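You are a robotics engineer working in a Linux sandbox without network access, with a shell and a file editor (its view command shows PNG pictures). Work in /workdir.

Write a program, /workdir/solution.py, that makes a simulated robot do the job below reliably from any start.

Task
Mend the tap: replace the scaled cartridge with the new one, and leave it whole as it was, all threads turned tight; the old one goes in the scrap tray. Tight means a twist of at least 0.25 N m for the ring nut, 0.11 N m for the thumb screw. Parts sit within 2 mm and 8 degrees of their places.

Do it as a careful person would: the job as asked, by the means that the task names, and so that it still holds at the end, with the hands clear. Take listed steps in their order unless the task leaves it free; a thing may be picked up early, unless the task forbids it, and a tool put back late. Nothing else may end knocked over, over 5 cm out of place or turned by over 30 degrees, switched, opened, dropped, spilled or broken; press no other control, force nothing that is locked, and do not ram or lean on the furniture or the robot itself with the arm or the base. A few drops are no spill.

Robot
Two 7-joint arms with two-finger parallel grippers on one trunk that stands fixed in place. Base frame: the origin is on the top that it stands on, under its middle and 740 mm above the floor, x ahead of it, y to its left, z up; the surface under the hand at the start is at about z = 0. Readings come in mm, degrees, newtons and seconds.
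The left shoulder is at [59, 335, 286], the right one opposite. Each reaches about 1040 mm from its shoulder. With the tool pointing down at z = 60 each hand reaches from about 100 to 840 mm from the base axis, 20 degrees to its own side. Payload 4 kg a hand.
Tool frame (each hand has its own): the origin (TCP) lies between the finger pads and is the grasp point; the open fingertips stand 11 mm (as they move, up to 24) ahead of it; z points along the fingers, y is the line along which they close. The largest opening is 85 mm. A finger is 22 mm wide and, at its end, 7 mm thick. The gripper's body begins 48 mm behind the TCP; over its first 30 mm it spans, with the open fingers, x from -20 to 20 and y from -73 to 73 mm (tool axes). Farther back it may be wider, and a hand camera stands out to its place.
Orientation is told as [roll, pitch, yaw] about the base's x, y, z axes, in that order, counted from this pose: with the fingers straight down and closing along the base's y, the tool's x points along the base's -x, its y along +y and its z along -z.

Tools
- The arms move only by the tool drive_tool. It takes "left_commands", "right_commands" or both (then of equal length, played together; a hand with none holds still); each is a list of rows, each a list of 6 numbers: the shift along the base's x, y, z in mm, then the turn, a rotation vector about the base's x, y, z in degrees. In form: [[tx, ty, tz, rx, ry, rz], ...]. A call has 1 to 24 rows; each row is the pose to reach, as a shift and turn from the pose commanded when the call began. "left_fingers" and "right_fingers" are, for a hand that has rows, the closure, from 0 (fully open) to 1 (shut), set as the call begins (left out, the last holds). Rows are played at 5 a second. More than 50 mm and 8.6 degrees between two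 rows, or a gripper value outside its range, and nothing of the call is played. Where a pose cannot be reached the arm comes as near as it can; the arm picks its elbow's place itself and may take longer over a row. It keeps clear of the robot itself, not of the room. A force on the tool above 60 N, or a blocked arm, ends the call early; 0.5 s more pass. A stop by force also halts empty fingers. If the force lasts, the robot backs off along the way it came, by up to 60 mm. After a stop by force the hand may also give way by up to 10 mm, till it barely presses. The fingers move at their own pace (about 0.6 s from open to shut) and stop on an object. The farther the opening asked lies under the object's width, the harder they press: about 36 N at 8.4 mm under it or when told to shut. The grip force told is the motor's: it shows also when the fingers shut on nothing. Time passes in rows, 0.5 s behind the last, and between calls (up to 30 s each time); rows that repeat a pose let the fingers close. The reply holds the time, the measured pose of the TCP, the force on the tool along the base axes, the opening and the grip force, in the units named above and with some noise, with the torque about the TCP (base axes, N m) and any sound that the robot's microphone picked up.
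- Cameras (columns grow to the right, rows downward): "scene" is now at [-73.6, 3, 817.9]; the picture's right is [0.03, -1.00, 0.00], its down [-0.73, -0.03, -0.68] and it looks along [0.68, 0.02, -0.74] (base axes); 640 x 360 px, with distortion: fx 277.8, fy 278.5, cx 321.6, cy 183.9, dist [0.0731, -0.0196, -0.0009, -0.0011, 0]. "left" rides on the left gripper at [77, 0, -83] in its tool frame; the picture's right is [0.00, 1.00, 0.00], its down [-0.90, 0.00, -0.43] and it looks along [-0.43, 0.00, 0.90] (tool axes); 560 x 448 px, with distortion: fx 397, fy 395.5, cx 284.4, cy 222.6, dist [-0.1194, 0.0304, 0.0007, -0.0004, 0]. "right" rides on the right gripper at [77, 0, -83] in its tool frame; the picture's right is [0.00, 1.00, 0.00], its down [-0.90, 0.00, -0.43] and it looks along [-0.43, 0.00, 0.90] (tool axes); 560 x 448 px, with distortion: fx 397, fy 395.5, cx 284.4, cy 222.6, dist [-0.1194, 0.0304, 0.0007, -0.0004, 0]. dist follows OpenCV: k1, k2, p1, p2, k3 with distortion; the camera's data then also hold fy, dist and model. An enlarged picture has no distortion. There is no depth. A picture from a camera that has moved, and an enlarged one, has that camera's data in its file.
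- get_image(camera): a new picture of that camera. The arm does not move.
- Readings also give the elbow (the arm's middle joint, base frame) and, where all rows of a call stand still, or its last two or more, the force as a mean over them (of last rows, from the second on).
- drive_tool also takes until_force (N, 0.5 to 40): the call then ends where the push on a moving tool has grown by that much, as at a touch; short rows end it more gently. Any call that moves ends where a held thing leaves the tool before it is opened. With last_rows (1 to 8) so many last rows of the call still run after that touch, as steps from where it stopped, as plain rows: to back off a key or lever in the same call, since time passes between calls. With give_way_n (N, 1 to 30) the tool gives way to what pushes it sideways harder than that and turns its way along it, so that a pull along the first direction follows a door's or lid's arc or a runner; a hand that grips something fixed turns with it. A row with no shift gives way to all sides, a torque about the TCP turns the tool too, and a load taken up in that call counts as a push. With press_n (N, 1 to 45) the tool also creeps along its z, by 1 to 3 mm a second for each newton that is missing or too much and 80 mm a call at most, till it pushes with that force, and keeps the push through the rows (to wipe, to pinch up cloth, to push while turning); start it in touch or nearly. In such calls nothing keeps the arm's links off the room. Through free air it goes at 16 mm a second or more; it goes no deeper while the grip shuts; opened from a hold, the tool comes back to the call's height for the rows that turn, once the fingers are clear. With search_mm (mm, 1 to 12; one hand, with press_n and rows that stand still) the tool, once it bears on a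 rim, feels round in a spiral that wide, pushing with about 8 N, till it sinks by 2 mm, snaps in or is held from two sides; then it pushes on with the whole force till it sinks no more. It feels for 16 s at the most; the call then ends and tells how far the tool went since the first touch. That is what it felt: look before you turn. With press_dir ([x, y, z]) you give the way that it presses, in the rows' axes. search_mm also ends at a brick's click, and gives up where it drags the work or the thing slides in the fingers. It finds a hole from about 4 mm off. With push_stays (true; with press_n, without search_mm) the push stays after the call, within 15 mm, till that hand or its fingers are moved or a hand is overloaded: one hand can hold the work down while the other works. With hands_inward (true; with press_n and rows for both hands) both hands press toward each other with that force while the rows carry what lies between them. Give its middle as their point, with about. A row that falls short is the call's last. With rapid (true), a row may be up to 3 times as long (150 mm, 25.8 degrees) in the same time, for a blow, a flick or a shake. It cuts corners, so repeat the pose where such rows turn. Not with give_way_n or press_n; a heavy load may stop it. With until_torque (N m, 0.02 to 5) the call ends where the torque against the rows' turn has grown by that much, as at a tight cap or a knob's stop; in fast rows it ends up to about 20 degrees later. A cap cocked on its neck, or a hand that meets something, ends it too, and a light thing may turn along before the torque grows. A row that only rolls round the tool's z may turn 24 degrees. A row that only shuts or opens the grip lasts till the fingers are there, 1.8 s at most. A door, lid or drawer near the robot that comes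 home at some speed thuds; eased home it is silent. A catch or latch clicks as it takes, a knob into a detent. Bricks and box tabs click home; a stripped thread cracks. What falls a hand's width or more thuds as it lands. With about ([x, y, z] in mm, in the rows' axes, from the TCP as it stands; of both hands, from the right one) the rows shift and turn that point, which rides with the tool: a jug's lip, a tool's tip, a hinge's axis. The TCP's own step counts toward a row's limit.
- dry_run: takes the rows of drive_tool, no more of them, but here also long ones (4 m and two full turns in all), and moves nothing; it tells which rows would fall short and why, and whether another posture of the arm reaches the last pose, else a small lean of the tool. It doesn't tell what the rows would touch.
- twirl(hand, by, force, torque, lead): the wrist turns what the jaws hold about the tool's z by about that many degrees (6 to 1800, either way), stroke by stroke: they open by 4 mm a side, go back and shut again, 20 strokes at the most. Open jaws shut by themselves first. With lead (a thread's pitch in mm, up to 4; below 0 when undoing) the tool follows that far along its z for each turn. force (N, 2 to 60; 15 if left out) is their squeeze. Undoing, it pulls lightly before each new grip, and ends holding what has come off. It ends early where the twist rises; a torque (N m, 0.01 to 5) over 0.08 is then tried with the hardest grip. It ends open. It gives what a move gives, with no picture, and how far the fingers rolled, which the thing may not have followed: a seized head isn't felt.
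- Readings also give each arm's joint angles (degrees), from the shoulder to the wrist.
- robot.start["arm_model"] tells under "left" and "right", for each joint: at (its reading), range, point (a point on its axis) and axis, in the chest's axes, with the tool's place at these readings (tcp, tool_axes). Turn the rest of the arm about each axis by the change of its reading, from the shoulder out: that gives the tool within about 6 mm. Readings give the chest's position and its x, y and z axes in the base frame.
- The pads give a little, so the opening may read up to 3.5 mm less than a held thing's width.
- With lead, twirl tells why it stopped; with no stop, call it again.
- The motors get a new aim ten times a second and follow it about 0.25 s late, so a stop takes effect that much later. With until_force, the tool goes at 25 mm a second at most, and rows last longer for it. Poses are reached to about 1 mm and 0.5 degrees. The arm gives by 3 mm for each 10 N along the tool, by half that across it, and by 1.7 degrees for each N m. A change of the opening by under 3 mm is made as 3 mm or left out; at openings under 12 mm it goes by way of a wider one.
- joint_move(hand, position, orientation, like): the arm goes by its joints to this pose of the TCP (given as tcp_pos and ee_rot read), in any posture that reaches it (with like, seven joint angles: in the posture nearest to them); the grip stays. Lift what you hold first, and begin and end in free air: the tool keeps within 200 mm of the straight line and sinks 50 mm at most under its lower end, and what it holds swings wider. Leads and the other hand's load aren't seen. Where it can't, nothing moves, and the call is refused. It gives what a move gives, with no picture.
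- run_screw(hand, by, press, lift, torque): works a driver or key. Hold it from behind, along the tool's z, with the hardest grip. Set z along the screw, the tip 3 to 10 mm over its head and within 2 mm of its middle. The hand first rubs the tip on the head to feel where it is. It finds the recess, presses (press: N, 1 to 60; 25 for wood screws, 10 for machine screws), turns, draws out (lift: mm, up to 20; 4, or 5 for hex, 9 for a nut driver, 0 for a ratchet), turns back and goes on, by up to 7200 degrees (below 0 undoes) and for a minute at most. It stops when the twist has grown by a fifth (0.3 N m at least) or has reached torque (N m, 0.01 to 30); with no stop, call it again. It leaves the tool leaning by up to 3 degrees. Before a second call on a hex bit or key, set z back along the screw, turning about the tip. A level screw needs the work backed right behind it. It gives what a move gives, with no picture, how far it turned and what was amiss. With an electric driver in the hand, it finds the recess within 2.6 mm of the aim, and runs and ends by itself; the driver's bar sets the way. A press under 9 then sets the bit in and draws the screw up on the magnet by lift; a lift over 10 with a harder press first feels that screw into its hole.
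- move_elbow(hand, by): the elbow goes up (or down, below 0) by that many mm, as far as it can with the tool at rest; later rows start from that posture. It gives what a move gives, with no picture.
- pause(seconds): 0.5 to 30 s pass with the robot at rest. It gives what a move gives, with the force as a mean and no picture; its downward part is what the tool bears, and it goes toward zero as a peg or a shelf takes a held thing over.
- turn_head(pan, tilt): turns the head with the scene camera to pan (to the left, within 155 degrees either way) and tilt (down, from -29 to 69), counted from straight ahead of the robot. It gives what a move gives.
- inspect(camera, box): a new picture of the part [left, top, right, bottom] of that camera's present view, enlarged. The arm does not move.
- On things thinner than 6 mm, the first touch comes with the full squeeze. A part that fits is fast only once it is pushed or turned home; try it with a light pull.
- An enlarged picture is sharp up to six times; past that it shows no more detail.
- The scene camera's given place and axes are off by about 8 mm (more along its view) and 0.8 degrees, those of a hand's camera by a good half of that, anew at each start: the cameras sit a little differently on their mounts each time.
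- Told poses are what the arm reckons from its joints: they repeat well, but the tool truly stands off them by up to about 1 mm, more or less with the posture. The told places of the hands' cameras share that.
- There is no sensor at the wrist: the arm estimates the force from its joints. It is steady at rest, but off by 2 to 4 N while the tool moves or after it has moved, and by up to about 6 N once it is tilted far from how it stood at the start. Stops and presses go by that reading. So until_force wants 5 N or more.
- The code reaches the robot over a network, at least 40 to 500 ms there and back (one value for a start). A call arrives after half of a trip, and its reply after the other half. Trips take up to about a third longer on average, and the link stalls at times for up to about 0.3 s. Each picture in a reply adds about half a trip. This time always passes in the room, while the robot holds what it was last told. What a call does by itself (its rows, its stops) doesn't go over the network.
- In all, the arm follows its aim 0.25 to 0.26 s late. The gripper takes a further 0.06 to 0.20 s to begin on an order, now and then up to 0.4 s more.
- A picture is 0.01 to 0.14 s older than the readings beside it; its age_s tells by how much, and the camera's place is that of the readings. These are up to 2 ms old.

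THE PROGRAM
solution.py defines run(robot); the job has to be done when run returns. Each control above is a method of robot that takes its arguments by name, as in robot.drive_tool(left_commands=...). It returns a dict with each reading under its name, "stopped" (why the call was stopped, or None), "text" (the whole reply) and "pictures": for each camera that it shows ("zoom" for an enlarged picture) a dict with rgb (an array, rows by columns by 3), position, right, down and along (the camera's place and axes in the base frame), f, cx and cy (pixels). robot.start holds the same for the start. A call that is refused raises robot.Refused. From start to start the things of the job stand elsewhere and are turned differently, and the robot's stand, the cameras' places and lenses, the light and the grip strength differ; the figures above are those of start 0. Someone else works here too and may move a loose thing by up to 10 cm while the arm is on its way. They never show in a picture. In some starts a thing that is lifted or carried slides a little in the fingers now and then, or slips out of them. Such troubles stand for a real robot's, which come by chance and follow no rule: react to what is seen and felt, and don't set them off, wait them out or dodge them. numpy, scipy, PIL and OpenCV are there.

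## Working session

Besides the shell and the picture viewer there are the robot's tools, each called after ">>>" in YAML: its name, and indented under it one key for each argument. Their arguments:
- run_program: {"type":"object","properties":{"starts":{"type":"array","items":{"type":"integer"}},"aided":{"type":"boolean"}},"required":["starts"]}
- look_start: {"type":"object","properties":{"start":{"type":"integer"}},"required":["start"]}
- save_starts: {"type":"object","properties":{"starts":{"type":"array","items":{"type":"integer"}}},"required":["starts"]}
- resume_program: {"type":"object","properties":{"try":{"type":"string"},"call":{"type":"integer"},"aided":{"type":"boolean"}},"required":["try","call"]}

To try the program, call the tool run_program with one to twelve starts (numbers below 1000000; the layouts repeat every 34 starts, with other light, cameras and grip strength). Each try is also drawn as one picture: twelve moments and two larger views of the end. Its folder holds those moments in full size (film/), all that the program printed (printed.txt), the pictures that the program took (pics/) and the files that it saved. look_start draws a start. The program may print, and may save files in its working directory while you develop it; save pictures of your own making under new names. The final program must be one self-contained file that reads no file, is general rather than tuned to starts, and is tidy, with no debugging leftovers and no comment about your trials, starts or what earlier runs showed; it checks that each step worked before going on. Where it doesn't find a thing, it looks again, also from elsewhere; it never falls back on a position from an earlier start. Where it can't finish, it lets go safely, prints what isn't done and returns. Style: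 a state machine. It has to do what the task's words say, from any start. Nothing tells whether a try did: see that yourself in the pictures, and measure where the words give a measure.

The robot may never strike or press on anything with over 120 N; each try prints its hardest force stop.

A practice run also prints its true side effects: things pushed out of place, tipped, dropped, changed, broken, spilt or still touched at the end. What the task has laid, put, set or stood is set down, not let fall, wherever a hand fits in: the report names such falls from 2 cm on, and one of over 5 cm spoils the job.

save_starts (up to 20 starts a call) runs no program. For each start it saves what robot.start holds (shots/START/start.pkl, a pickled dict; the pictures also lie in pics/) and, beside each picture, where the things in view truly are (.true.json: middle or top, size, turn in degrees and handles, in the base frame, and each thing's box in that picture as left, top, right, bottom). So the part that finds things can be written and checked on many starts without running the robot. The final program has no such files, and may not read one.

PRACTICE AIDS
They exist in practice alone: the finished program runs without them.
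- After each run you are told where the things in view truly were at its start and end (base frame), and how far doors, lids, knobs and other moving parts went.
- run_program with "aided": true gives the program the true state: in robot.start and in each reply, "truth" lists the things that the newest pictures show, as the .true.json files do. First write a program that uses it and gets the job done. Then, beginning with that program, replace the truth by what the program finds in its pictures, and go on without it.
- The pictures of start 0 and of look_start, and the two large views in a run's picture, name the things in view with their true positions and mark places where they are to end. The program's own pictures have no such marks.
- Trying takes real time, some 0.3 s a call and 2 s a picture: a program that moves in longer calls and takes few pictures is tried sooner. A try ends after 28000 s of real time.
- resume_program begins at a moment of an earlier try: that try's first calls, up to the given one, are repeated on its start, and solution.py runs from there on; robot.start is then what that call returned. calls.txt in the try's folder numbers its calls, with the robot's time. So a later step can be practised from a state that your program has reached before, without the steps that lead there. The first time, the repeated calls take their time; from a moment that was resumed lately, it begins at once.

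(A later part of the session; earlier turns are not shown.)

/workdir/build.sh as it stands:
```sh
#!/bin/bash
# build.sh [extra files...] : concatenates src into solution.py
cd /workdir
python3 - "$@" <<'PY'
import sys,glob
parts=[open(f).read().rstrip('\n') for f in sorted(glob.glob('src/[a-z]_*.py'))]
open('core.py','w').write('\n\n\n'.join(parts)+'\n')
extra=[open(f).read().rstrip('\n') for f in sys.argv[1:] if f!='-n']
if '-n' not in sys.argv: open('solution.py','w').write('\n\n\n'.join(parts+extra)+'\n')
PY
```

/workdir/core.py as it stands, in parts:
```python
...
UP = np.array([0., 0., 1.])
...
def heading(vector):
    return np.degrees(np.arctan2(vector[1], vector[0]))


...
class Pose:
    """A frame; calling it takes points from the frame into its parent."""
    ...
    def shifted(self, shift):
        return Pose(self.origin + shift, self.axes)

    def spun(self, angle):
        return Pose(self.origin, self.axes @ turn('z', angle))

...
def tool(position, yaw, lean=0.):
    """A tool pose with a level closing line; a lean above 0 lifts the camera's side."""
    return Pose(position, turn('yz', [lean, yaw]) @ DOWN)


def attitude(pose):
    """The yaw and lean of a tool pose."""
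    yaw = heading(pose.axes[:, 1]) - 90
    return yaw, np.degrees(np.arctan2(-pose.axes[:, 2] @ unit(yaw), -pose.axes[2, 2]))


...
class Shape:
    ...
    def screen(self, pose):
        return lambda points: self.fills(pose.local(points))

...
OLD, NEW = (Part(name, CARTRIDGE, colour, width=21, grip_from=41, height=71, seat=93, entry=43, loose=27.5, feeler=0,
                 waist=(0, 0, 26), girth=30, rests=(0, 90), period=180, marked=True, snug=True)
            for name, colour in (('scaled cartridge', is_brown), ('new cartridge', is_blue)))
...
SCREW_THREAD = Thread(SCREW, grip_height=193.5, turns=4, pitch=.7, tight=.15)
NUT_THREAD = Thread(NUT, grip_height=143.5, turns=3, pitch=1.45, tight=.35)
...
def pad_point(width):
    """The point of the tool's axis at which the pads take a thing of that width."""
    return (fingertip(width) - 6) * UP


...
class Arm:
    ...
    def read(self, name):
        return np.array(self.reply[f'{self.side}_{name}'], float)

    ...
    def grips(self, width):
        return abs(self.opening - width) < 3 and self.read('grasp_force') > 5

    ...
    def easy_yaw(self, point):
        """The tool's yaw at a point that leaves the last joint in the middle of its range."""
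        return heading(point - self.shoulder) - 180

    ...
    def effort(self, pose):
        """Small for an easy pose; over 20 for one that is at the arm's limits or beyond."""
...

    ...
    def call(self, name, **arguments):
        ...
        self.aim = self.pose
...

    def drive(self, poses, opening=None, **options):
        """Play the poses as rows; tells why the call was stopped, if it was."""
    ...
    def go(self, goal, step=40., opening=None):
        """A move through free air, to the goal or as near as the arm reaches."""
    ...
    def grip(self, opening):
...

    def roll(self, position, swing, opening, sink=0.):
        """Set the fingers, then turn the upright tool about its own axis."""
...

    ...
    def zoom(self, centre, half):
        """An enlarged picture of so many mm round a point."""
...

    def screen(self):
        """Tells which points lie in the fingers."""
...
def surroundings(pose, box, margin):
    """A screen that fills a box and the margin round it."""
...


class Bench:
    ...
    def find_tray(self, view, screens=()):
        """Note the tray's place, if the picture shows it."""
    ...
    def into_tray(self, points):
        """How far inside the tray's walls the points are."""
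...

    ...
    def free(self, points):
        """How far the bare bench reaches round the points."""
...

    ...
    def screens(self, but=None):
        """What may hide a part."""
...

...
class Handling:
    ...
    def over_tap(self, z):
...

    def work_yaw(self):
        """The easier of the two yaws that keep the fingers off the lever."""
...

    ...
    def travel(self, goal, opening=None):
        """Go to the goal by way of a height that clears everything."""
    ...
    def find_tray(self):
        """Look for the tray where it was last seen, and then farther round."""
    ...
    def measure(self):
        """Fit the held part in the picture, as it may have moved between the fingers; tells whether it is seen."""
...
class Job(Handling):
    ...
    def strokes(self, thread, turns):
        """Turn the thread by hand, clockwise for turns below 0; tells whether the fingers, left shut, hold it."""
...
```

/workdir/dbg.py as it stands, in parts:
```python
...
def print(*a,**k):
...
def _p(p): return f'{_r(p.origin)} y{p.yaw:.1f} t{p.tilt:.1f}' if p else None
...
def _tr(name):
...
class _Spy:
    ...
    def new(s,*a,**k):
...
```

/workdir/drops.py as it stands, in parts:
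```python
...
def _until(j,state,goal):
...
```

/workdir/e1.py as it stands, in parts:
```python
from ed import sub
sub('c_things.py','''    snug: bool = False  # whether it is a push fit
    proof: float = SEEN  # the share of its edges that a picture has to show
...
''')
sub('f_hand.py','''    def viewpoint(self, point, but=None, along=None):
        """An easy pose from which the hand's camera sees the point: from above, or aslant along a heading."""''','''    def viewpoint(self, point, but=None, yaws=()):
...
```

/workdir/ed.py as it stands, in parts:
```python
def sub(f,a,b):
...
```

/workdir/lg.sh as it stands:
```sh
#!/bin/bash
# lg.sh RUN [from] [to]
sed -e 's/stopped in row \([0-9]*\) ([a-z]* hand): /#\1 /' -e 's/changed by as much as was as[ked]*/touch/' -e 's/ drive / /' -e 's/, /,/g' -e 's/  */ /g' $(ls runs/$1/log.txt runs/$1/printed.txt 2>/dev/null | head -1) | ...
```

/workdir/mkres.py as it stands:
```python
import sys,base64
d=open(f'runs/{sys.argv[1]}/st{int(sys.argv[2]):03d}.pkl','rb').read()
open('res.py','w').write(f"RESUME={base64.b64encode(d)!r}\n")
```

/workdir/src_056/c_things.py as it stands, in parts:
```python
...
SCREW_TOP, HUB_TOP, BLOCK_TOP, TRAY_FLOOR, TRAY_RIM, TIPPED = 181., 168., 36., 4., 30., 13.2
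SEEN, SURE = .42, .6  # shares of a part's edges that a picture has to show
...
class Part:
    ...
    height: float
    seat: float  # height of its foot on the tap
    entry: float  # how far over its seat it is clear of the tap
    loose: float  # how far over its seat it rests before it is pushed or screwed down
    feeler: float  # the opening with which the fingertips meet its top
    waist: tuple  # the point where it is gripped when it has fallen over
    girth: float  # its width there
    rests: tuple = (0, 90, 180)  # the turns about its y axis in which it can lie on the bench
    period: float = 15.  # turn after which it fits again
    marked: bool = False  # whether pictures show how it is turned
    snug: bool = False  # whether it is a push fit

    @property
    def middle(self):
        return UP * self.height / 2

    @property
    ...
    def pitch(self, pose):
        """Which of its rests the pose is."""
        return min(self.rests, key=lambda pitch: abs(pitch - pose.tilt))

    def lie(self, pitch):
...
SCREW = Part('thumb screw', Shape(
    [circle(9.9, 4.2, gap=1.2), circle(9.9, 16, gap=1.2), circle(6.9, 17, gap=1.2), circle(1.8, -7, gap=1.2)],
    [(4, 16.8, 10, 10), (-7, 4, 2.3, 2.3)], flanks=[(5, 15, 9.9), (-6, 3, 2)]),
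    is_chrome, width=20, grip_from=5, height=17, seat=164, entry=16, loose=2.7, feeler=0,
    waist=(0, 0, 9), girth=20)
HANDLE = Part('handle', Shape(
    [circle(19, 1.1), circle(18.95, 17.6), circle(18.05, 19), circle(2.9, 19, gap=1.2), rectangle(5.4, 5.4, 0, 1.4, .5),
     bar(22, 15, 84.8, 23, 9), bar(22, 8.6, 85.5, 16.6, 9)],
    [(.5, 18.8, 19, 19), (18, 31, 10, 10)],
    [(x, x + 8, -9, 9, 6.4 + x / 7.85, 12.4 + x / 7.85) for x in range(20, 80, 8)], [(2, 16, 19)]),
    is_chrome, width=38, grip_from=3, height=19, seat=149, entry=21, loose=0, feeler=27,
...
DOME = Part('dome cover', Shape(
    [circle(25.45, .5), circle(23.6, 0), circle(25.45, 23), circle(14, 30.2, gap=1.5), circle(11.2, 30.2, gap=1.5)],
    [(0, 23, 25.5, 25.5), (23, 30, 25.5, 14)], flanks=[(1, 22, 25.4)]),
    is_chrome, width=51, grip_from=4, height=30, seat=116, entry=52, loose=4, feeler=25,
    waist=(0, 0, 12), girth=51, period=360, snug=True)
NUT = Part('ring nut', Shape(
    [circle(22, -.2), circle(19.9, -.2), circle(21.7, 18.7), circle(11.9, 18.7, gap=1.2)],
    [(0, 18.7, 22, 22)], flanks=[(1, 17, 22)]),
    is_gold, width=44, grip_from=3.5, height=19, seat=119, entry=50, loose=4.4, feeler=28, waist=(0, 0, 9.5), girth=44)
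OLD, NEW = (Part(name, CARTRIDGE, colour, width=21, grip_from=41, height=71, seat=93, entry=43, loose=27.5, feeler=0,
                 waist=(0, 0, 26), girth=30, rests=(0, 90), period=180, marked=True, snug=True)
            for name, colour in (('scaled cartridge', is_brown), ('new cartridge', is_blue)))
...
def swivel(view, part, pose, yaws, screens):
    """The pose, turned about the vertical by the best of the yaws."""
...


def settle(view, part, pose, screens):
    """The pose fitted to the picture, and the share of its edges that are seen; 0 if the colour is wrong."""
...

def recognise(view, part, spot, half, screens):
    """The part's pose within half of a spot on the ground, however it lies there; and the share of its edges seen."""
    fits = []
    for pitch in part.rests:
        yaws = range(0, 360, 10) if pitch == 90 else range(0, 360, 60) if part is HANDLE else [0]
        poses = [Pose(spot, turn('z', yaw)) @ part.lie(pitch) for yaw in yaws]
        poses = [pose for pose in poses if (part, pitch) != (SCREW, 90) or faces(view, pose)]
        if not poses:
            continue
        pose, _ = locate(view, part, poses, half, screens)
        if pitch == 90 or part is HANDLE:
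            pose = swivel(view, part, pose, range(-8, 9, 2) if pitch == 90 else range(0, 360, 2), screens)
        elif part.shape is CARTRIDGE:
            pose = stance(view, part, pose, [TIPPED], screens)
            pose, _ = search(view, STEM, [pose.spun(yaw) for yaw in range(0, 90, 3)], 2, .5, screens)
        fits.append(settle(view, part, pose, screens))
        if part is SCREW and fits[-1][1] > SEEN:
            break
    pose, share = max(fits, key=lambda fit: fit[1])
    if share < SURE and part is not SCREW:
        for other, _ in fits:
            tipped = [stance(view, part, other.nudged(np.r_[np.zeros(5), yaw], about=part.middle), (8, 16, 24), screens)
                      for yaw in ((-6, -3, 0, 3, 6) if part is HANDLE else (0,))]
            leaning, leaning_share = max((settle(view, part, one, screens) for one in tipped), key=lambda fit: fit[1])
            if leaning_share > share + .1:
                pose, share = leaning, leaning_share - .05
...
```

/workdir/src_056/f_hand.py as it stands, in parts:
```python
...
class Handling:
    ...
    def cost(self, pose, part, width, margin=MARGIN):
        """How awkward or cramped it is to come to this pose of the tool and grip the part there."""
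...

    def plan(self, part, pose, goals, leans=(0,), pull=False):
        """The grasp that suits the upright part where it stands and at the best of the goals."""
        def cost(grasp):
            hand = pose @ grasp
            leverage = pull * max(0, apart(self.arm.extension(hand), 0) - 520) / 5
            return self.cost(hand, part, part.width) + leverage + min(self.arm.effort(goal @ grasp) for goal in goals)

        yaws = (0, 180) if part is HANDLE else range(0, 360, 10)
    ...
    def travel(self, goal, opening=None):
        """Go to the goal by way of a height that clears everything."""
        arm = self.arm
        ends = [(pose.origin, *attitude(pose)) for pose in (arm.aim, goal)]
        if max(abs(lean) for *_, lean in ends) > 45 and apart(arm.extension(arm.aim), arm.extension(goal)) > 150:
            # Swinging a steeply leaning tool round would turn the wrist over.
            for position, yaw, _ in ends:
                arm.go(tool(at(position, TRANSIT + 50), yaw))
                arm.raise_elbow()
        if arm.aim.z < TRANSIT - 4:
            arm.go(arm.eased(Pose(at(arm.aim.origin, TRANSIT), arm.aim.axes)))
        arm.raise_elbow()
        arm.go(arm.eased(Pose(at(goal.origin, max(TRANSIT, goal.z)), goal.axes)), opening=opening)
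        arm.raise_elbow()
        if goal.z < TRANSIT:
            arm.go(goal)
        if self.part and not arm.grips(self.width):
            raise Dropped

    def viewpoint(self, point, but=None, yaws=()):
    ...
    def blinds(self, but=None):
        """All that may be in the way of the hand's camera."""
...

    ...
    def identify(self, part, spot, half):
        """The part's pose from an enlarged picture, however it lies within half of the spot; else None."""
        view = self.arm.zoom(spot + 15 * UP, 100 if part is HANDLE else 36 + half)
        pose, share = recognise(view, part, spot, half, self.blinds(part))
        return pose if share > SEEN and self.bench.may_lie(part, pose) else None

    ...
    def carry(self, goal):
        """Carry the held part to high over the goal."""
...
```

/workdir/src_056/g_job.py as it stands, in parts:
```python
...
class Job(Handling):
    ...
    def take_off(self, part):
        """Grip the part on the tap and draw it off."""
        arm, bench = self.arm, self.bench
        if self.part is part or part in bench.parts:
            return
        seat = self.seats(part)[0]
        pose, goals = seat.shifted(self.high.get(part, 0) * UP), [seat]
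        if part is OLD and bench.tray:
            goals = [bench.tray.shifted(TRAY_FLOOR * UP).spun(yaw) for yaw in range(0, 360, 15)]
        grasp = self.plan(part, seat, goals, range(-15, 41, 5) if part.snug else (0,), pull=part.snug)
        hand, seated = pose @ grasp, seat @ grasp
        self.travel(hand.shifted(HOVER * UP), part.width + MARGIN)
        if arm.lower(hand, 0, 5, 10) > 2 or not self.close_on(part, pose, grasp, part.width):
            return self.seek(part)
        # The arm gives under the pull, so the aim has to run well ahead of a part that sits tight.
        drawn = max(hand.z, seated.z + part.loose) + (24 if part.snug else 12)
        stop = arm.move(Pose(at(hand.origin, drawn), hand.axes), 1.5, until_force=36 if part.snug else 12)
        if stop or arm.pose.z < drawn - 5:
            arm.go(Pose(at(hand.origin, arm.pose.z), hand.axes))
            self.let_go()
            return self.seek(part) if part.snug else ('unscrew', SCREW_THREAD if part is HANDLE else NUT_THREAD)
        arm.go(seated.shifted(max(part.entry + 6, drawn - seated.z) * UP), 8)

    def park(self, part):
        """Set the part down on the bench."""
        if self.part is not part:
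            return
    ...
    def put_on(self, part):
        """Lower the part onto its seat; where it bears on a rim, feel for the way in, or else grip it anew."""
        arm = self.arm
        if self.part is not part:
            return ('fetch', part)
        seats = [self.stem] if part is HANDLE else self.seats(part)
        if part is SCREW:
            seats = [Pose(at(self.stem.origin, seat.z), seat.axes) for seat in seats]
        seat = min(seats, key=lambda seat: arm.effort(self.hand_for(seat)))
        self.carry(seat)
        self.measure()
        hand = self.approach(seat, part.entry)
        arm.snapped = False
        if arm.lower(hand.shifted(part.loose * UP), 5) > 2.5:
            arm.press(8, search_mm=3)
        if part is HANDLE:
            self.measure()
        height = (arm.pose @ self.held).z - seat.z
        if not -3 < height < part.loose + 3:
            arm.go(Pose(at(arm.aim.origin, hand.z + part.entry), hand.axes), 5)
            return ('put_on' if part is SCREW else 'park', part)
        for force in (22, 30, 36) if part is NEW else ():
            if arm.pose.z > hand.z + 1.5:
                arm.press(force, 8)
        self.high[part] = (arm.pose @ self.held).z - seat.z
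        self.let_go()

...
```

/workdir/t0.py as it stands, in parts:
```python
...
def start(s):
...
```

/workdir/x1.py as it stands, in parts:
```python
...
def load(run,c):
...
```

```bash
cd /workdir && cat > exp.py <<'E'
def _twist(j,thread,name):
    arm=j.arm; c=j.over_tap(thread.grip_height); y=arm.easy_yaw(c); W=thread.part.width+14
    j.travel(tool(c+30*UP,y),W); arm.go(tool(c,y))
    def sweep(tag,ks):
        out=[]
        for k in ks:
            arm.drive([tool(c,y+k)]*3); ts=[arm.read('torque')[2]]
            t={x['name']:x for x in arm.reply.get('truth',[])}.get(name,{})
            for _ in range(3): ts.append(j.robot.pause(seconds=.5)[f'{arm.side}_torque'][2])
            out.append(f"{k}:{np.mean(ts):.2f}~{np.std(ts):.2f}/{t.get('yaw')}")
        _bi.print(tag,' '.join(out))
    sweep('open',[10,20,10,0,-10,0])
    arm.grip(0); arm.grip(0)
    sweep('loosen',range(0,81,10)); sweep('tighten',range(70,-81,-10))
    arm.grip(W); arm.go(tool(c+60*UP,y))
def EXPERIMENT(j):
    _twist(j,SCREW_THREAD,'thumb screw')
E
grep "== check" runs/057_start65/log.txt; python3 mkres.py 057_start59 360 && ./build.sh dbg.py res.py exp.py && echo ok
```

```text
== check c355 t836 j[25.0, 55.0, -28.0, 40.0, 23.0, 88.0, 32.0]
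ok
```

>>> resume_program:
  try: "057_start59"
  call: 360
  aided: true

```text
start 59: the program ran to its end; ended at 1136 s after 135 calls; force stops 0; side effects: none; picture: runs/060_start59/film.png
truly, at the start (base frame, mm): new cartridge middle [526.0, -65.0, 36.0], turned 138.0 degrees; mixer handle middle [600.0, -3.0, 162.0], turned 0.0 degrees; dome cover middle [600.0, 30.0, 131.0], turned 0.0 degrees; thumb screw middle [600.0, 30.0, 169.0], turned 0.0 degrees; scrap top [890.0, 0.0, 4.0], turned 0.0 degrees; tap leaflet middle [669.0, 323.0, 133.0], turned -10.0 degrees; cartridge holder middle [385.0, 0.0, 9.0], turned 0.0 degrees
truly, at the end (base frame, mm): mixer handle middle [600.0, -3.0, 162.0], turned 0.0 degrees; dome cover middle [600.0, 30.0, 131.0], turned 0.0 degrees; thumb screw middle [600.0, 30.0, 169.0], turned 60.0 degrees; scaled cartridge middle [888.0, 0.0, 40.0], turned -11.0 degrees; scrap top [890.0, 0.0, 4.0], turned 0.0 degrees; cartridge holder middle [385.0, 0.0, 9.0], turned 0.0 degrees; tap leaflet middle [669.0, 323.0, 133.0], turned -10.0 degrees; scrap tray middle [890.0, 0.0, 15.0], turned 0.0 degrees
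open 10:0.08~0.01/61.0 20:0.11~0.00/61.0 10:0.08~0.00/61.0 0:0.08~0.00/61.0 -10:0.12~0.01/61.0 0:0.11~0.00/61.0
loosen 0:0.05~0.03/61.0 10:0.10~0.06/61.0 20:-0.01~0.06/61.0 30:-0.01~0.05/62.0 40:0.10~0.04/62.0 50:0.00~0.04/62.0 60:0.14~0.03/63.0 70:0.12~0.03/63.0 80:0.03~0.02/63.0
tighten 70:0.13~0.01/63.0 60:0.26~0.06/63.0 50:0.17~0.03/63.0 40:0.27~0.04/63.0 30:0.20~0.04/62.0 20:0.08~0.04/62.0 10:0.07~0.06/62.0 0:0.14~0.03/62.0 -10:0.09~0.04/62.0 -20:0.15~0.05/62.0 -30:0.16~0.04/61.0 -40:0.13~0.06/61.0 -50:0.07~0.04/61.0 -60:0.08~0.03/61.0 -70:0.18~0.03/61.0 -80:0.41~0.04/61.0
detours: []
```

```bash
cd /workdir && cat > exp.py <<'E'
def EXPERIMENT(j):
    thread,name=(SCREW_THREAD,'thumb screw') if j.step>20 else (NUT_THREAD,'ring nut')
    arm=j.arm; c=j.over_tap(thread.grip_height); W=thread.part.width+12
    def yaw():
        t={x['name']:x for x in j.robot.get_image(camera=arm.side).get('truth',[])}.get(name,{}); return t.get('yaw')
    j.travel(tool(c+30*UP,j.work_yaw()),W); out=[yaw()]
    for _ in range(2):
        j.strokes(thread,.3); arm.grip(W); out.append(yaw())
    _bi.print('plain strokes, undoing',out)
    arm.roll(c+UP,-60,W); arm.go(Pose(c,arm.aim.axes))
    for tq in (.12,.2,.3,.5):
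        r=arm.call('twirl',by=-30,force=36,lead=0,torque=tq); _bi.print(tq,r['stopped'],r['text'].split('fingers rolled')[1][:60].replace('\n',' '),yaw()); arm.grip(W)
        arm.go(tool(c,arm.easy_yaw(c)))
    arm.go(Pose(c+60*UP,arm.aim.axes))
E
python3 mkres.py 057_start59 360 && ./build.sh dbg.py res.py exp.py && echo ok
```

```text
ok
```

>>> resume_program:
  try: "057_start59"
  call: 360
  aided: true

```text
start 59: the program ran to its end; ended at 1031 s after 38 calls; force stops 0; side effects: none; picture: runs/061_start59/film.png
truly, at the start (base frame, mm): new cartridge middle [526.0, -65.0, 36.0], turned 138.0 degrees; mixer handle middle [600.0, -3.0, 162.0], turned 0.0 degrees; dome cover middle [600.0, 30.0, 131.0], turned 0.0 degrees; thumb screw middle [600.0, 30.0, 169.0], turned 0.0 degrees; scrap top [890.0, 0.0, 4.0], turned 0.0 degrees; tap leaflet middle [669.0, 323.0, 133.0], turned -10.0 degrees; cartridge holder middle [385.0, 0.0, 9.0], turned 0.0 degrees
truly, at the end (base frame, mm): mixer handle middle [600.0, -3.0, 162.0], turned 0.0 degrees; dome cover middle [600.0, 30.0, 131.0], turned 0.0 degrees; thumb screw middle [600.0, 30.0, 169.0], turned 52.0 degrees; scaled cartridge middle [888.0, 0.0, 40.0], turned -11.0 degrees; scrap top [890.0, 0.0, 4.0], turned 0.0 degrees; cartridge holder middle [385.0, 0.0, 9.0], turned 0.0 degrees; tap leaflet middle [669.0, 323.0, 133.0], turned -10.0 degrees; scrap tray middle [890.0, 0.0, 15.0], turned 0.0 degrees
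plain strokes, undoing [61.0, 153.0, -68.0]
0.12 None : -30.0 strokes: 1 -38.0
0.2 None : -30.0 strokes: 1 -8.0
0.3 None : -30.0 strokes: 1 22.0
0.5 None : -30.0 strokes: 1 52.0
detours: []
```

```bash
cd /workdir && cat > exp.py <<'E'
def EXPERIMENT(j):
    thread,name=(NUT_THREAD,'ring nut') if 10<j.step<20 else (SCREW_THREAD,'thumb screw')
    arm=j.arm; c=j.over_tap(thread.grip_height); W=thread.part.width+12
    def yaw():
        t={x['name']:x for x in j.robot.get_image(camera=arm.side).get('truth',[])}.get(name,{}); return t.get('yaw')
    j.travel(tool(c+30*UP,j.work_yaw()),W); _bi.print('at first',yaw())
    for tq in ((.11,.15,.2,.25,.3,.4,.6) if thread is SCREW_THREAD else (.25,.35,.45,.6,.8,1.1,1.5)):
        arm.go(tool(c,arm.easy_yaw(c)+50))
        r=arm.call('twirl',by=120,force=36,lead=0,torque=tq); _bi.print(tq,(r['stopped'] or '')[-32:],r['text'].split('fingers rolled')[1][:20].replace('\n',' '),r['text'].partition('heard')[2][:15],yaw()); arm.grip(W)
    arm.go(Pose(c+60*UP,arm.aim.axes))
E
python3 mkres.py 057_start59 360 && ./build.sh dbg.py res.py exp.py && echo ok
```

```text
ok
```

>>> resume_program:
  try: "057_start59"
  call: 360
  aided: true

```text
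start 59: the program ran to its end; ended at 1081 s after 39 calls; force stops 0; side effects: none; picture: runs/062_start59/film.png
truly, at the start (base frame, mm): new cartridge middle [526.0, -65.0, 36.0], turned 138.0 degrees; mixer handle middle [600.0, -3.0, 162.0], turned 0.0 degrees; dome cover middle [600.0, 30.0, 131.0], turned 0.0 degrees; thumb screw middle [600.0, 30.0, 169.0], turned 0.0 degrees; scrap top [890.0, 0.0, 4.0], turned 0.0 degrees; tap leaflet middle [669.0, 323.0, 133.0], turned -10.0 degrees; cartridge holder middle [385.0, 0.0, 9.0], turned 0.0 degrees
truly, at the end (base frame, mm): mixer handle middle [600.0, -3.0, 162.0], turned 0.0 degrees; dome cover middle [600.0, 30.0, 131.0], turned 0.0 degrees; thumb screw middle [600.0, 30.0, 169.0], turned 59.0 degrees; scaled cartridge middle [888.0, 0.0, 40.0], turned -11.0 degrees; scrap top [890.0, 0.0, 4.0], turned 0.0 degrees; cartridge holder middle [385.0, 0.0, 9.0], turned 0.0 degrees; tap leaflet middle [669.0, 323.0, 133.0], turned -10.0 degrees; scrap tray middle [890.0, 0.0, 15.0], turned 0.0 degrees
at first 61.0
0.11 ist rose to the torque asked for : 0.0 strokes: 2 sto  61.0
0.15 ist rose to the torque asked for : 2.0 strokes: 2 sto  62.0
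0.2 ist rose to the torque asked for : 2.0 strokes: 2 sto  61.0
0.25 ist rose to the torque asked for : 2.0 strokes: 2 sto  61.0
0.3  : 120.0 strokes: 3  60.0
0.4  : 120.0 strokes: 2  59.0
0.6  : 120.0 strokes: 2  59.0
detours: []
```

```bash
cd /workdir && python3 mkres.py 057_start59 259 && ./build.sh dbg.py res.py exp.py && echo ok
```

```text
ok
```

>>> resume_program:
  try: "057_start59"
  call: 259
  aided: true

```text
start 59: the program ran to its end; ended at 765 s after 41 calls; force stops 0; side effects: none; picture: runs/063_start59/film.png
truly, at the start (base frame, mm): new cartridge middle [526.0, -65.0, 36.0], turned 138.0 degrees; mixer handle middle [600.0, -3.0, 162.0], turned 0.0 degrees; dome cover middle [600.0, 30.0, 131.0], turned 0.0 degrees; thumb screw middle [600.0, 30.0, 169.0], turned 0.0 degrees; scrap top [890.0, 0.0, 4.0], turned 0.0 degrees; tap leaflet middle [669.0, 323.0, 133.0], turned -10.0 degrees; cartridge holder middle [385.0, 0.0, 9.0], turned 0.0 degrees
truly, at the end (base frame, mm): new cartridge middle [600.0, 30.0, 129.0], turned 180.0 degrees; mixer handle middle [644.0, -179.0, 13.0], turned -29.0 degrees; ring nut middle [600.0, 30.0, 129.0], turned 160.0 degrees; dome cover middle [525.0, -165.0, 15.0], turned -1.0 degrees; thumb screw middle [661.0, -149.0, 20.0], turned 50.0 degrees; scaled cartridge middle [888.0, 0.0, 40.0], turned -11.0 degrees; cartridge holder middle [385.0, 0.0, 9.0], turned 0.0 degrees; tap leaflet middle [669.0, 323.0, 133.0], turned -10.0 degrees; scrap tray middle [890.0, 0.0, 15.0], turned 0.0 degrees
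at first 163.0
0.25 ist rose to the torque asked for : 0.0 strokes: 2 sto  162.0
0.35 ist rose to the torque asked for : 1.0 strokes: 2 sto  162.0
0.45 ist rose to the torque asked for : 1.0 strokes: 2 sto  162.0
0.6  : 120.0 strokes: 2  162.0
0.8  : 120.0 strokes: 2  161.0
1.1  : 120.0 strokes: 2  160.0
1.5  : 120.0 strokes: 2  160.0
detours: []
```

```bash
cd /workdir && cat t5.py | head -40; python3 - <<'E'
import pickle,glob,numpy as np
from PIL import Image
fs=sorted(glob.glob('/workdir/runs/057_start66/d*.pkl'))
sel=[]
for f in fs:
    d=pickle.load(open(f,'rb'))
    if d['state'].startswith('fetch the scaled'): sel.append((f,d))
print(len(sel),[ (f[-7:-4],d['kind'][:3]) for f,d in sel[:18]])
W=Image.new('RGB',(3*440,2*352))
for i,k in enumerate((0,1,9,10,15,17)):
    W.paste(Image.fromarray(sel[k][1]['pic']['rgb']).resize((440,352)),(i%3*440,i//3*352))
W.save('/workdir/o.png'); print(sel[1][1]['truth'].get('scaled cartridge'))
E
```

```text
from t0 import *
import sys,time
np.set_printoptions(suppress=True,linewidth=200)
PARTS={p.name:p for p in (HANDLE,DOME,NUT,OLD,NEW)}
def P(x): return x and Pose(*x)
def HV(pic,pos,mount=np.zeros(6),gains=np.ones(3)):
    hand=Pose(pos,np.array([pic[n] for n in('right','down','along')]).T@CAMERA.axes.T)
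    return View(dict(pic,position=hand(CAMERA.origin)),hand,mount,gains)
def V(r,mount=None,gains=None): return HV(r['pic'],r['hand'][0],r['mount'] if mount is None else mount,r['gains'] if gains is None else gains)
def screen(hand,opening):
    class A: pose=hand
    A.opening=opening; return Arm.screen(A)
51 [('023', 'get'), ('024', 'ins'), ('025', 'ins'), ('026', 'ins'), ('027', 'ins'), ('028', 'ins'), ('029', 'ins'), ('030', 'ins'), ('031', 'get'), ('032', 'ins'), ('033', 'ins'), ('034', 'ins'), ('035', 'ins'), ('036', 'ins'), ('037', 'get'), ('038', 'ins'), ('039', 'ins'), ('040', 'ins')]
{'name': 'scaled cartridge', 'centre': [840.0, -34.0, 32.0], 'size': [30.0, 30.0, 71.0], 'yaw': 5.0, 'tilt': 61, 'foot_top_z': [-2.0, 66.0]}
```

View /workdir/o.png

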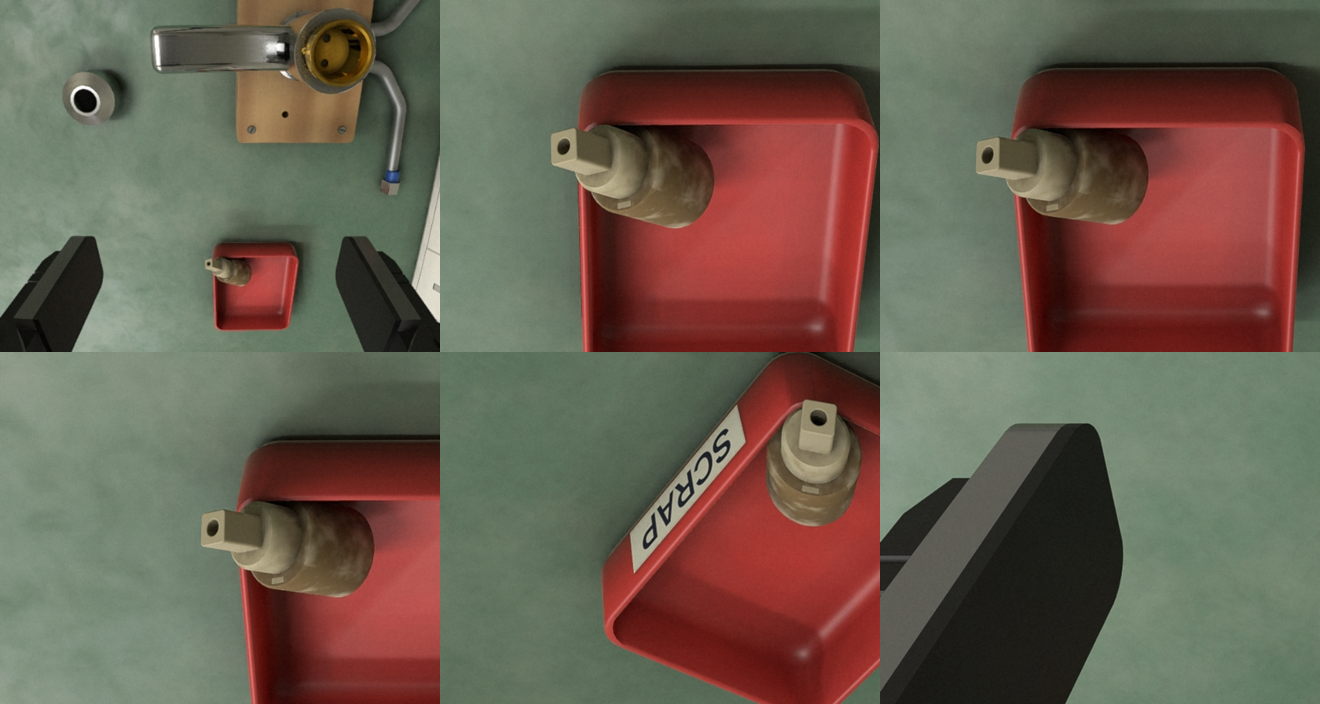

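```bash
cd /workdir && cat > x2.py <<'E'
from ed import sub
sub('c_things.py', '''    for pitch in part.rests:
        yaws = range(0, 360, 10) if pitch == 90 else range(0, 360, 60) if part is HANDLE else [0]
''', '''    for pitch in part.rests + part.propped:
        if pitch in part.propped and max(share for _, share in fits) > SURE:
            break
        fallen = 30 < pitch < 150
        yaws = range(0, 360, 10) if fallen else range(0, 360, 60) if part is HANDLE else [0]
''')
sub('c_things.py', '''        if pitch == 90 or part is HANDLE:
            pose = swivel(view, part, pose, range(-8, 9, 2) if pitch == 90 else range(0, 360, 2), screens)
''', '''        if fallen or part is HANDLE:
            pose = swivel(view, part, pose, range(-8, 9, 2) if fallen else range(0, 360, 2), screens)
''')
sub('c_things.py', '''        fits.append(settle(view, part, pose, screens))
        if part is SCREW and fits[-1][1] > SEEN:
''', '''        pose, share = settle(view, part, pose, screens)
        fits.append((pose, share - .05 * (pitch in part.propped)))
        if part is SCREW and share > SEEN:
''')
sub('c_things.py', '''    period: float = 15.''', '''    propped: tuple = ()  # and those in which it may lean on the tray's rim
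    period: float = 15.''')
sub('c_things.py', "rests=(0, 90), period=180, marked=True, snug=True)", "rests=(0, 90), propped=(60, 120), period=180, marked=True, snug=True)")
sub('c_things.py', '''        """Which of its rests the pose is."""
        return min(self.rests, key=lambda pitch: abs(pitch - pose.tilt))
''', '''        """Which of its rests the pose is; a part that is propped up counts as standing."""
        return 0 if self.propped and pose.tilt < 70 else min(self.rests, key=lambda pitch: abs(pitch - pose.tilt))
''')
sub('f_hand.py', '''            return self.cost(hand, part, part.width) + leverage + min(self.arm.effort(goal @ grasp) for goal in goals)
''', '''            askew = 200 * max(0, abs(hand.axes[2, 1]) - .25) + 10 * max(0, abs(attitude(hand)[1] - 10) - 42)
            there = min(self.arm.effort(goal @ grasp) for goal in goals)
            return self.cost(hand, part, part.width) + leverage + askew + there
''')
sub('g_job.py', '''        if not -3 < height < part.loose + 3:
''', '''        # The rings may rest askew at first; they are felt and set right later.
        if not -3 < height < part.loose + (7 if part in (NUT, DOME) else 3):
''')
E
python3 x2.py && ./build.sh -n && cat > x3.py <<'E'
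from x1 import *
j=load('057_start66',146)
fs=sorted(glob.glob('runs/057_start66/d*.pkl'))
spots={24:(862,-22,4),25:(901,135,0),27:(836,139,0),32:(865,-21,4),33:(858,-59,0),34:(805,-159,0),38:(914,-44,0),39:(860,-19,4),41:(776,30,0)}
for n,s in spots.items():
    r=pickle.load(open(f'runs/057_start66/d{n:03d}.pkl','rb')); v=V(r); t=time.process_time()
    p,sh=recognise(v,OLD,np.array(s,float),24,[screen(P(r['hand']),r['width']),*j.bench.screens(OLD)])
    print(n,s,p(OLD.middle).round(),round(p.tilt),round(heading(p.axes[:,2])),round(sh,2),round(time.process_time()-t,1))
    if n==24:
        g=j.plan(OLD,p,[j.bench.tray.shifted(TRAY_FLOOR*UP).spun(y) for y in range(0,360,15)],range(-30,51,5)); h=p@g
        print(h.origin.round(),np.round(attitude(h)),h.axes[2,1].round(2),np.round(attitude(g)),h(pad_point(21)).round())
E
python3 x3.py
```

```text
24 (862, -22, 4) [841. -34.  33.] 62 -140 0.56 10.1
[823. -46.  57.] [ 45. -21.] -0.14 [10. 40.] [830. -43.  41.]
25 (901, 135, 0) [882. 146.  15.] 90 -64 0.63 1.3
27 (836, 139, 0) [848. 129.  22.] 123 -180 0.39 6.6
32 (865, -21, 4) [841. -33.  33.] 61 -140 0.51 10.5
33 (858, -59, 0) [844. -33.  29.] 62 -139 0.51 9.7
34 (805, -159, 0) [ 810. -176.   28.] 63 -91 0.43 6.7
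38 (914, -44, 0) [889. -68.  28.] 57 90 0.44 9.9
39 (860, -19, 4) [840. -33.  32.] 61 -140 0.62 2.8
41 (776, 30, 0) [804.  50.  15.] 102 171 0.34 6.2
```

```bash
cd /workdir && cat > x2.py <<'E'
from ed import sub
sub('c_things.py', '''def recognise(view, part, spot, half, screens):''', '''def recognise(view, part, spot, half, screens, by_tray):''')
sub('c_things.py', '''    for pitch in part.rests + part.propped:
''', '''    for pitch in part.rests + (part.propped if by_tray else ()):
''')
sub('f_hand.py', '''recognise(view, part, spot, half, self.blinds(part))''', '''recognise(view, part, spot, half, self.blinds(part), self.bench.into_tray(spot) > -30)''')
E
python3 x2.py && cat > exp.py <<'E'
def EXPERIMENT(j):
    try: _until(j,('fetch',OLD),('scrap',OLD))
    except Stuck as e: print('Stopped',e)
E
python3 mkres.py 057_start66 146 && ./build.sh dbg.py res.py drops.py exp.py && echo ok
```

```text
ok
```

>>> resume_program:
  try: "057_start66"
  call: 146
  aided: true

```text
start 66: the program ran to its end; ended at 466 s after 44 calls; force stops 0; side effects: mt worn was dropped, not set down; picture: runs/064_start66/film.png
truly, at the start (base frame, mm): new cartridge middle [395.0, -142.0, 36.0], turned -18.0 degrees; mixer handle middle [600.0, -3.0, 162.0], turned 0.0 degrees; dome cover middle [600.0, 30.0, 131.0], turned 0.0 degrees; thumb screw middle [600.0, 30.0, 169.0], turned 0.0 degrees; scrap top [890.0, 0.0, 4.0], turned 0.0 degrees; cartridge holder middle [385.0, 0.0, 9.0], turned 0.0 degrees
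truly, at the end (base frame, mm): new cartridge middle [395.0, -142.0, 36.0], turned -18.0 degrees; mixer handle middle [524.0, -166.0, 13.0], turned 0.0 degrees; ring nut middle [420.0, -239.0, 10.0], turned 164.0 degrees; dome cover middle [645.0, -164.0, 15.0], turned 0.0 degrees; thumb screw middle [524.0, -132.0, 20.0], turned 77.0 degrees; scaled cartridge middle [890.0, -13.0, 39.0], turned -171.0 degrees; scrap top [887.0, -2.0, 4.0], turned 0.0 degrees; scrap tray middle [887.0, -2.0, 15.0], turned 0.0 degrees; tap leaflet middle [723.0, 300.0, 133.0], turned 6.0 degrees
detours: []
```

```bash
cd /workdir && ./lg.sh 064_start66 | grep -v "strays\|locate" | cut -c1-170 | head -40
```

```text
== fetch the scaled cartridge c146 t367
 identify [862.0,-21.0,4.0] [864.2,-12.7,15.6] y39.4 t61.4 [0.1,0.22,0.6,0.26,0.1,0.21,0.61,0.61] true [840.0,-34.0,32.0] y5.0 t61
 sight [864.4,-13.4,15.4] y38.7 t61.4 [0.73] true [840.0,-34.0,32.0] y5.0 t61
 sight [865.1,-11.9,15.9] y38.2 t62.1 [0.6] true [840.0,-34.0,32.0] y5.0 t61
 close True 21.1 38.1 [44.5,-21.3] ([-35.56,-0.0,58.45],[177.1,40.8,-180.0])
== scrap the scaled cartridge c162 t410
 tray True [892.8,1.2,0.1] y0.0 t0.0 true [887.0,-2.0,4.0]
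 tray False [892.8,1.2,0.1] y0.0 t0.0 true [887.0,-2.0,4.0]
 tray False [892.8,1.2,0.1] y0.0 t0.0 true [887.0,-2.0,4.0]
 tray True [888.8,-2.8,0.1] y0.0 t0.0 true [887.0,-2.0,4.0]
 held [-32.77,-1.32,56.69] [173.0,39.8,-177.4] => [889.0,-1.8,171.1] y-162.6 t2.1 [0.63,0.74] true [889.0,-3.0,203.0] y-177.0 t2
 [458] p[879.9,-8.1,72.2] r[0.0,40.1,-154.4] F[0.0,-1.8,-2.3] w20.8 #10 touch 
 [459] p[879.9,-9.7,71.9] r[-0.2,39.6,-154.5] F[-2.5,-2.6,-0.4] w20.8 #4 touch 
 in tray True [890.0,-13.0,39.0] y-171.0 t13
END {'new cartridge': '[395.0,-142.0,36.0] y-18.0 t0','mixer handle': '[524.0,-132.5,13.0] y0.0 t0','ring nut': '[420.0,-239.0,10.0] y164.0 t0','dome cover': '[645.0,-164
```

```bash
cd /workdir && sed -n '140,148p' runs/057_start66/calls.txt && cat > exp.py <<'E'
def EXPERIMENT(j):
    a=j.arm; _bi.print(a.opening,a.read('grasp_force'),j.robot.start['text'][-300:])
    a.zoom((a.pose@j.held)(OLD.middle),60); _bi.print(_tr('scaled cartridge'),_p(a.pose@j.held),_p(a.pose))
    j.measure(); _bi.print(_p(a.pose@j.held))
E
python3 mkres.py 057_start66 145 && ./build.sh dbg.py res.py drops.py exp.py && echo ok
```

```text
140 354.7 s drive_tool
141 359.8 s drive_tool
142 361.0 s drive_tool
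143 361.2 s get_image
144 362.5 s drive_tool
145 365.2 s drive_tool
146 366.9 s drive_tool
147 369.5 s drive_tool
148 371.8 s drive_tool
ok
```

>>> resume_program:
  try: "057_start66"
  call: 145
  aided: true

```text
start 66: the program ran to its end; ended at 369 s after 5 calls; force stops 0; side effects: mt worn is still touched; picture: runs/065_start66/film.png
truly, at the start (base frame, mm): new cartridge middle [395.0, -142.0, 36.0], turned -18.0 degrees; mixer handle middle [600.0, -3.0, 162.0], turned 0.0 degrees; dome cover middle [600.0, 30.0, 131.0], turned 0.0 degrees; thumb screw middle [600.0, 30.0, 169.0], turned 0.0 degrees; scrap top [890.0, 0.0, 4.0], turned 0.0 degrees; cartridge holder middle [385.0, 0.0, 9.0], turned 0.0 degrees
truly, at the end (base frame, mm): new cartridge middle [395.0, -142.0, 36.0], turned -18.0 degrees; mixer handle middle [524.0, -166.0, 13.0], turned 0.0 degrees; ring nut middle [420.0, -239.0, 10.0], turned 164.0 degrees; dome cover middle [645.0, -164.0, 15.0], turned 0.0 degrees; thumb screw middle [524.0, -132.0, 20.0], turned 77.0 degrees; scaled cartridge middle [901.0, 3.0, 192.0], turned 21.0 degrees; scrap top [890.0, 0.0, 4.0], turned 0.0 degrees; scrap tray middle [890.0, 0.0, 15.0], turned 0.0 degrees; tap leaflet middle [723.0, 300.0, 133.0], turned 6.0 degrees
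9.9 38.4 orce: 38.4
right_joint angles: [20.8, 64.2, -6.2, 25.4, 8.2, 50.5, -4.3]
right_elbow: [416.0, -201.0, 469.8]
right joints allow a turn about the tool's z of: [180.0, -190.0]
chest position: [-0.1, 0.0, 285.8]
chest axes: [[1.0, 0.0, 0.0], [0.0, 1.0, 0.0], [0.0, 0.0, 1.0]]
head pan, tilt: [1.7, 51.7]
[901.0, 3.0, 192.0] y21.0 t6 [900.0, 2.9, 170.3] y-9.9 t0.1 [888.8, -1.3, 236.6] y20.1 t139.9
[898.2, 2.7, 158.5] y-10.5 t5.3
detours: []
```

```bash
cd /workdir && cat > x2.py <<'E'
from ed import sub
sub('f_hand.py', '''        if self.part and not arm.grips(self.width):
            raise Dropped
''', '''        if self.part and arm.opening < 2:
            raise Dropped
''')
sub('g_job.py', '''        self.carry(seat)
        self.measure()
''', '''        self.carry(seat)
        if not arm.grips(self.width):
            # It has slid so far that the fingers hold it elsewhere.
            return ('park', part)
        self.measure()
''')
sub('g_job.py', '''        arm.go(seated.shifted(max(part.entry + 6, drawn - seated.z) * UP), 8)
''', '''        arm.go(seated.shifted(max(part.entry + 6, drawn - seated.z) * UP), 8)
        if part is NEW:
            # How it is turned can only be seen when it stands free.
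            return ('park', part)
''')
E
python3 x2.py && cat > exp.py <<'E'
def EXPERIMENT(j):
    try: _until(j,('scrap',OLD),('scrap',OLD))
    except Stuck as e: print('Stopped',e)
E
./build.sh dbg.py res.py drops.py exp.py && echo ok
```

```text
ok
```

>>> resume_program:
  try: "057_start66"
  call: 145
  aided: true

```text
start 66: the program ran to its end; ended at 429 s after 36 calls; force stops 0; side effects: mt worn is still touched; picture: runs/066_start66/film.png
truly, at the start (base frame, mm): new cartridge middle [395.0, -142.0, 36.0], turned -18.0 degrees; mixer handle middle [600.0, -3.0, 162.0], turned 0.0 degrees; dome cover middle [600.0, 30.0, 131.0], turned 0.0 degrees; thumb screw middle [600.0, 30.0, 169.0], turned 0.0 degrees; scrap top [890.0, 0.0, 4.0], turned 0.0 degrees; cartridge holder middle [385.0, 0.0, 9.0], turned 0.0 degrees
truly, at the end (base frame, mm): new cartridge middle [395.0, -142.0, 36.0], turned -18.0 degrees; mixer handle middle [524.0, -166.0, 13.0], turned 0.0 degrees; ring nut middle [420.0, -239.0, 10.0], turned 164.0 degrees; dome cover middle [645.0, -164.0, 15.0], turned 0.0 degrees; thumb screw middle [524.0, -132.0, 20.0], turned 77.0 degrees; scaled cartridge middle [740.0, -408.0, 193.0], turned 151.0 degrees; scrap top [890.0, 0.0, 4.0], turned 0.0 degrees
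Stopped the scrap tray is nowhere to be seen
detours: []
```

```bash
cd /workdir && ./lg.sh 066_start66 | grep -v "strays\|locate" | cut -c1-170 | head -40
```

```text
== scrap the scaled cartridge c145 t365
 tray True [899.8,3.2,0.1] y0.0 t0.0 true [890.0,0.0,4.0]
 tray False [899.8,3.2,0.1] y0.0 t0.0 true [890.0,0.0,4.0]
 tray False [899.8,3.2,0.1] y0.0 t0.0 true [890.0,0.0,4.0]
 tray False [899.8,3.2,0.1] y0.0 t0.0 true [890.0,0.0,4.0]
 tray False [899.8,3.2,0.1] y0.0 t0.0 true [890.0,0.0,4.0]
 tray False [899.8,3.2,0.1] y0.0 t0.0 true [890.0,0.0,4.0]
 tray False [899.8,3.2,0.1] y0.0 t0.0 true [890.0,0.0,4.0]
 tray False [899.8,3.2,0.1] y0.0 t0.0 true [890.0,0.0,4.0]
 tray False [899.8,3.2,0.1] y0.0 t0.0 true [890.0,0.0,4.0]
 tray False [899.8,3.2,0.1] y0.0 t0.0 true [890.0,0.0,4.0]
 tray False [899.8,3.2,0.1] y0.0 t0.0 true [890.0,0.0,4.0]
Stopped the scrap tray is nowhere to be seen
END {'new cartridge': '[395.0,-142.0,36.0] y-18.0 t0','mixer handle': '[524.0,-132.5,13.0] y0.0 t0','ring nut': '[420.0,-239.0,10.0] y164.0 t0','dome cover': '[645.0,-164
```

```bash
cd /workdir && for d in runs/057_start*; do echo "$(basename $d) $(grep '    tray ' $d/log.txt | awk '{printf "%s ", $2}')"; done; ./build.sh -n; cat > x3.py <<'E'
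from x1 import *
from PIL import Image
j=load('057_start66',145)
fs=sorted(glob.glob('runs/066_start66/d*.pkl'))
W=Image.new('RGB',(3*440,2*352)); k=0
import core
_s=core.search
def S(*a,**kw):
    o=_s(*a,**kw); print('   search',o[0].origin.round(),round(o[0].yaw),round(o[1],3)); return o
core.search=S
_d=core.densest
def Dn(*a):
    o=_d(*a); print('   densest',o[0].round(),round(float(o[1]),2)); return o
core.densest=Dn
for f in fs[:8]:
    r=pickle.load(open(f,'rb'))
    if r['cam']=='scene': continue
    v=V(r); h=P(r['hand']); print(f,h.origin.round(),np.round(attitude(h)))
    j.bench.find_tray(v,[screen(h,r['width']),surroundings(h@P(r['held']),OLD.shape.bounds,8),*j.bench.screens()])
    if k<6: W.paste(Image.fromarray(r['pic']['rgb']).resize((440,352)),(k%3*440,k//3*352)); k+=1
W.save('o.png')
E
python3 x3.py
```

```text
057_start58 True False True 
057_start59 True False True 
057_start62 True False True 
057_start65 True False True 
057_start66 True False 
057_start69 True False True 
057_start70 True True True 
057_start73 True False True 
057_start80 True False True 
057_start83 True True True 
057_start95 True True True 
057_start97 True True True 
runs/066_start66/d024.pkl [888.  -1. 236.] [-160.   40.]
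   densest [912.   3.  30.] 0.21
runs/066_start66/d025.pkl [663. -39. 236.] [ 0. -0.]
   densest [864.   7.  30.] 0.23
runs/066_start66/d026.pkl [620.   3. 236.] [-0.  0.]
   densest [900.  -9.  30.] 0.45
   search [903.   9.   0.] 90 0.072
runs/066_start66/d027.pkl [ 718. -211.  236.] [30.  0.]
   densest [844.  -9.  30.] 0.52
   search [859. -18.   0.] 90 0.085
runs/066_start66/d028.pkl [617.  33. 235.] [-120.    0.]
   densest [792.   3.  30.] 0.04
runs/066_start66/d029.pkl [ 720. -257.  236.] [-180.   -0.]
   densest [ 492. -165.   30.] 0.01
runs/066_start66/d030.pkl [500. 174. 236.] [75.  0.]
   densest [440. 119.  30.] 0.01
```

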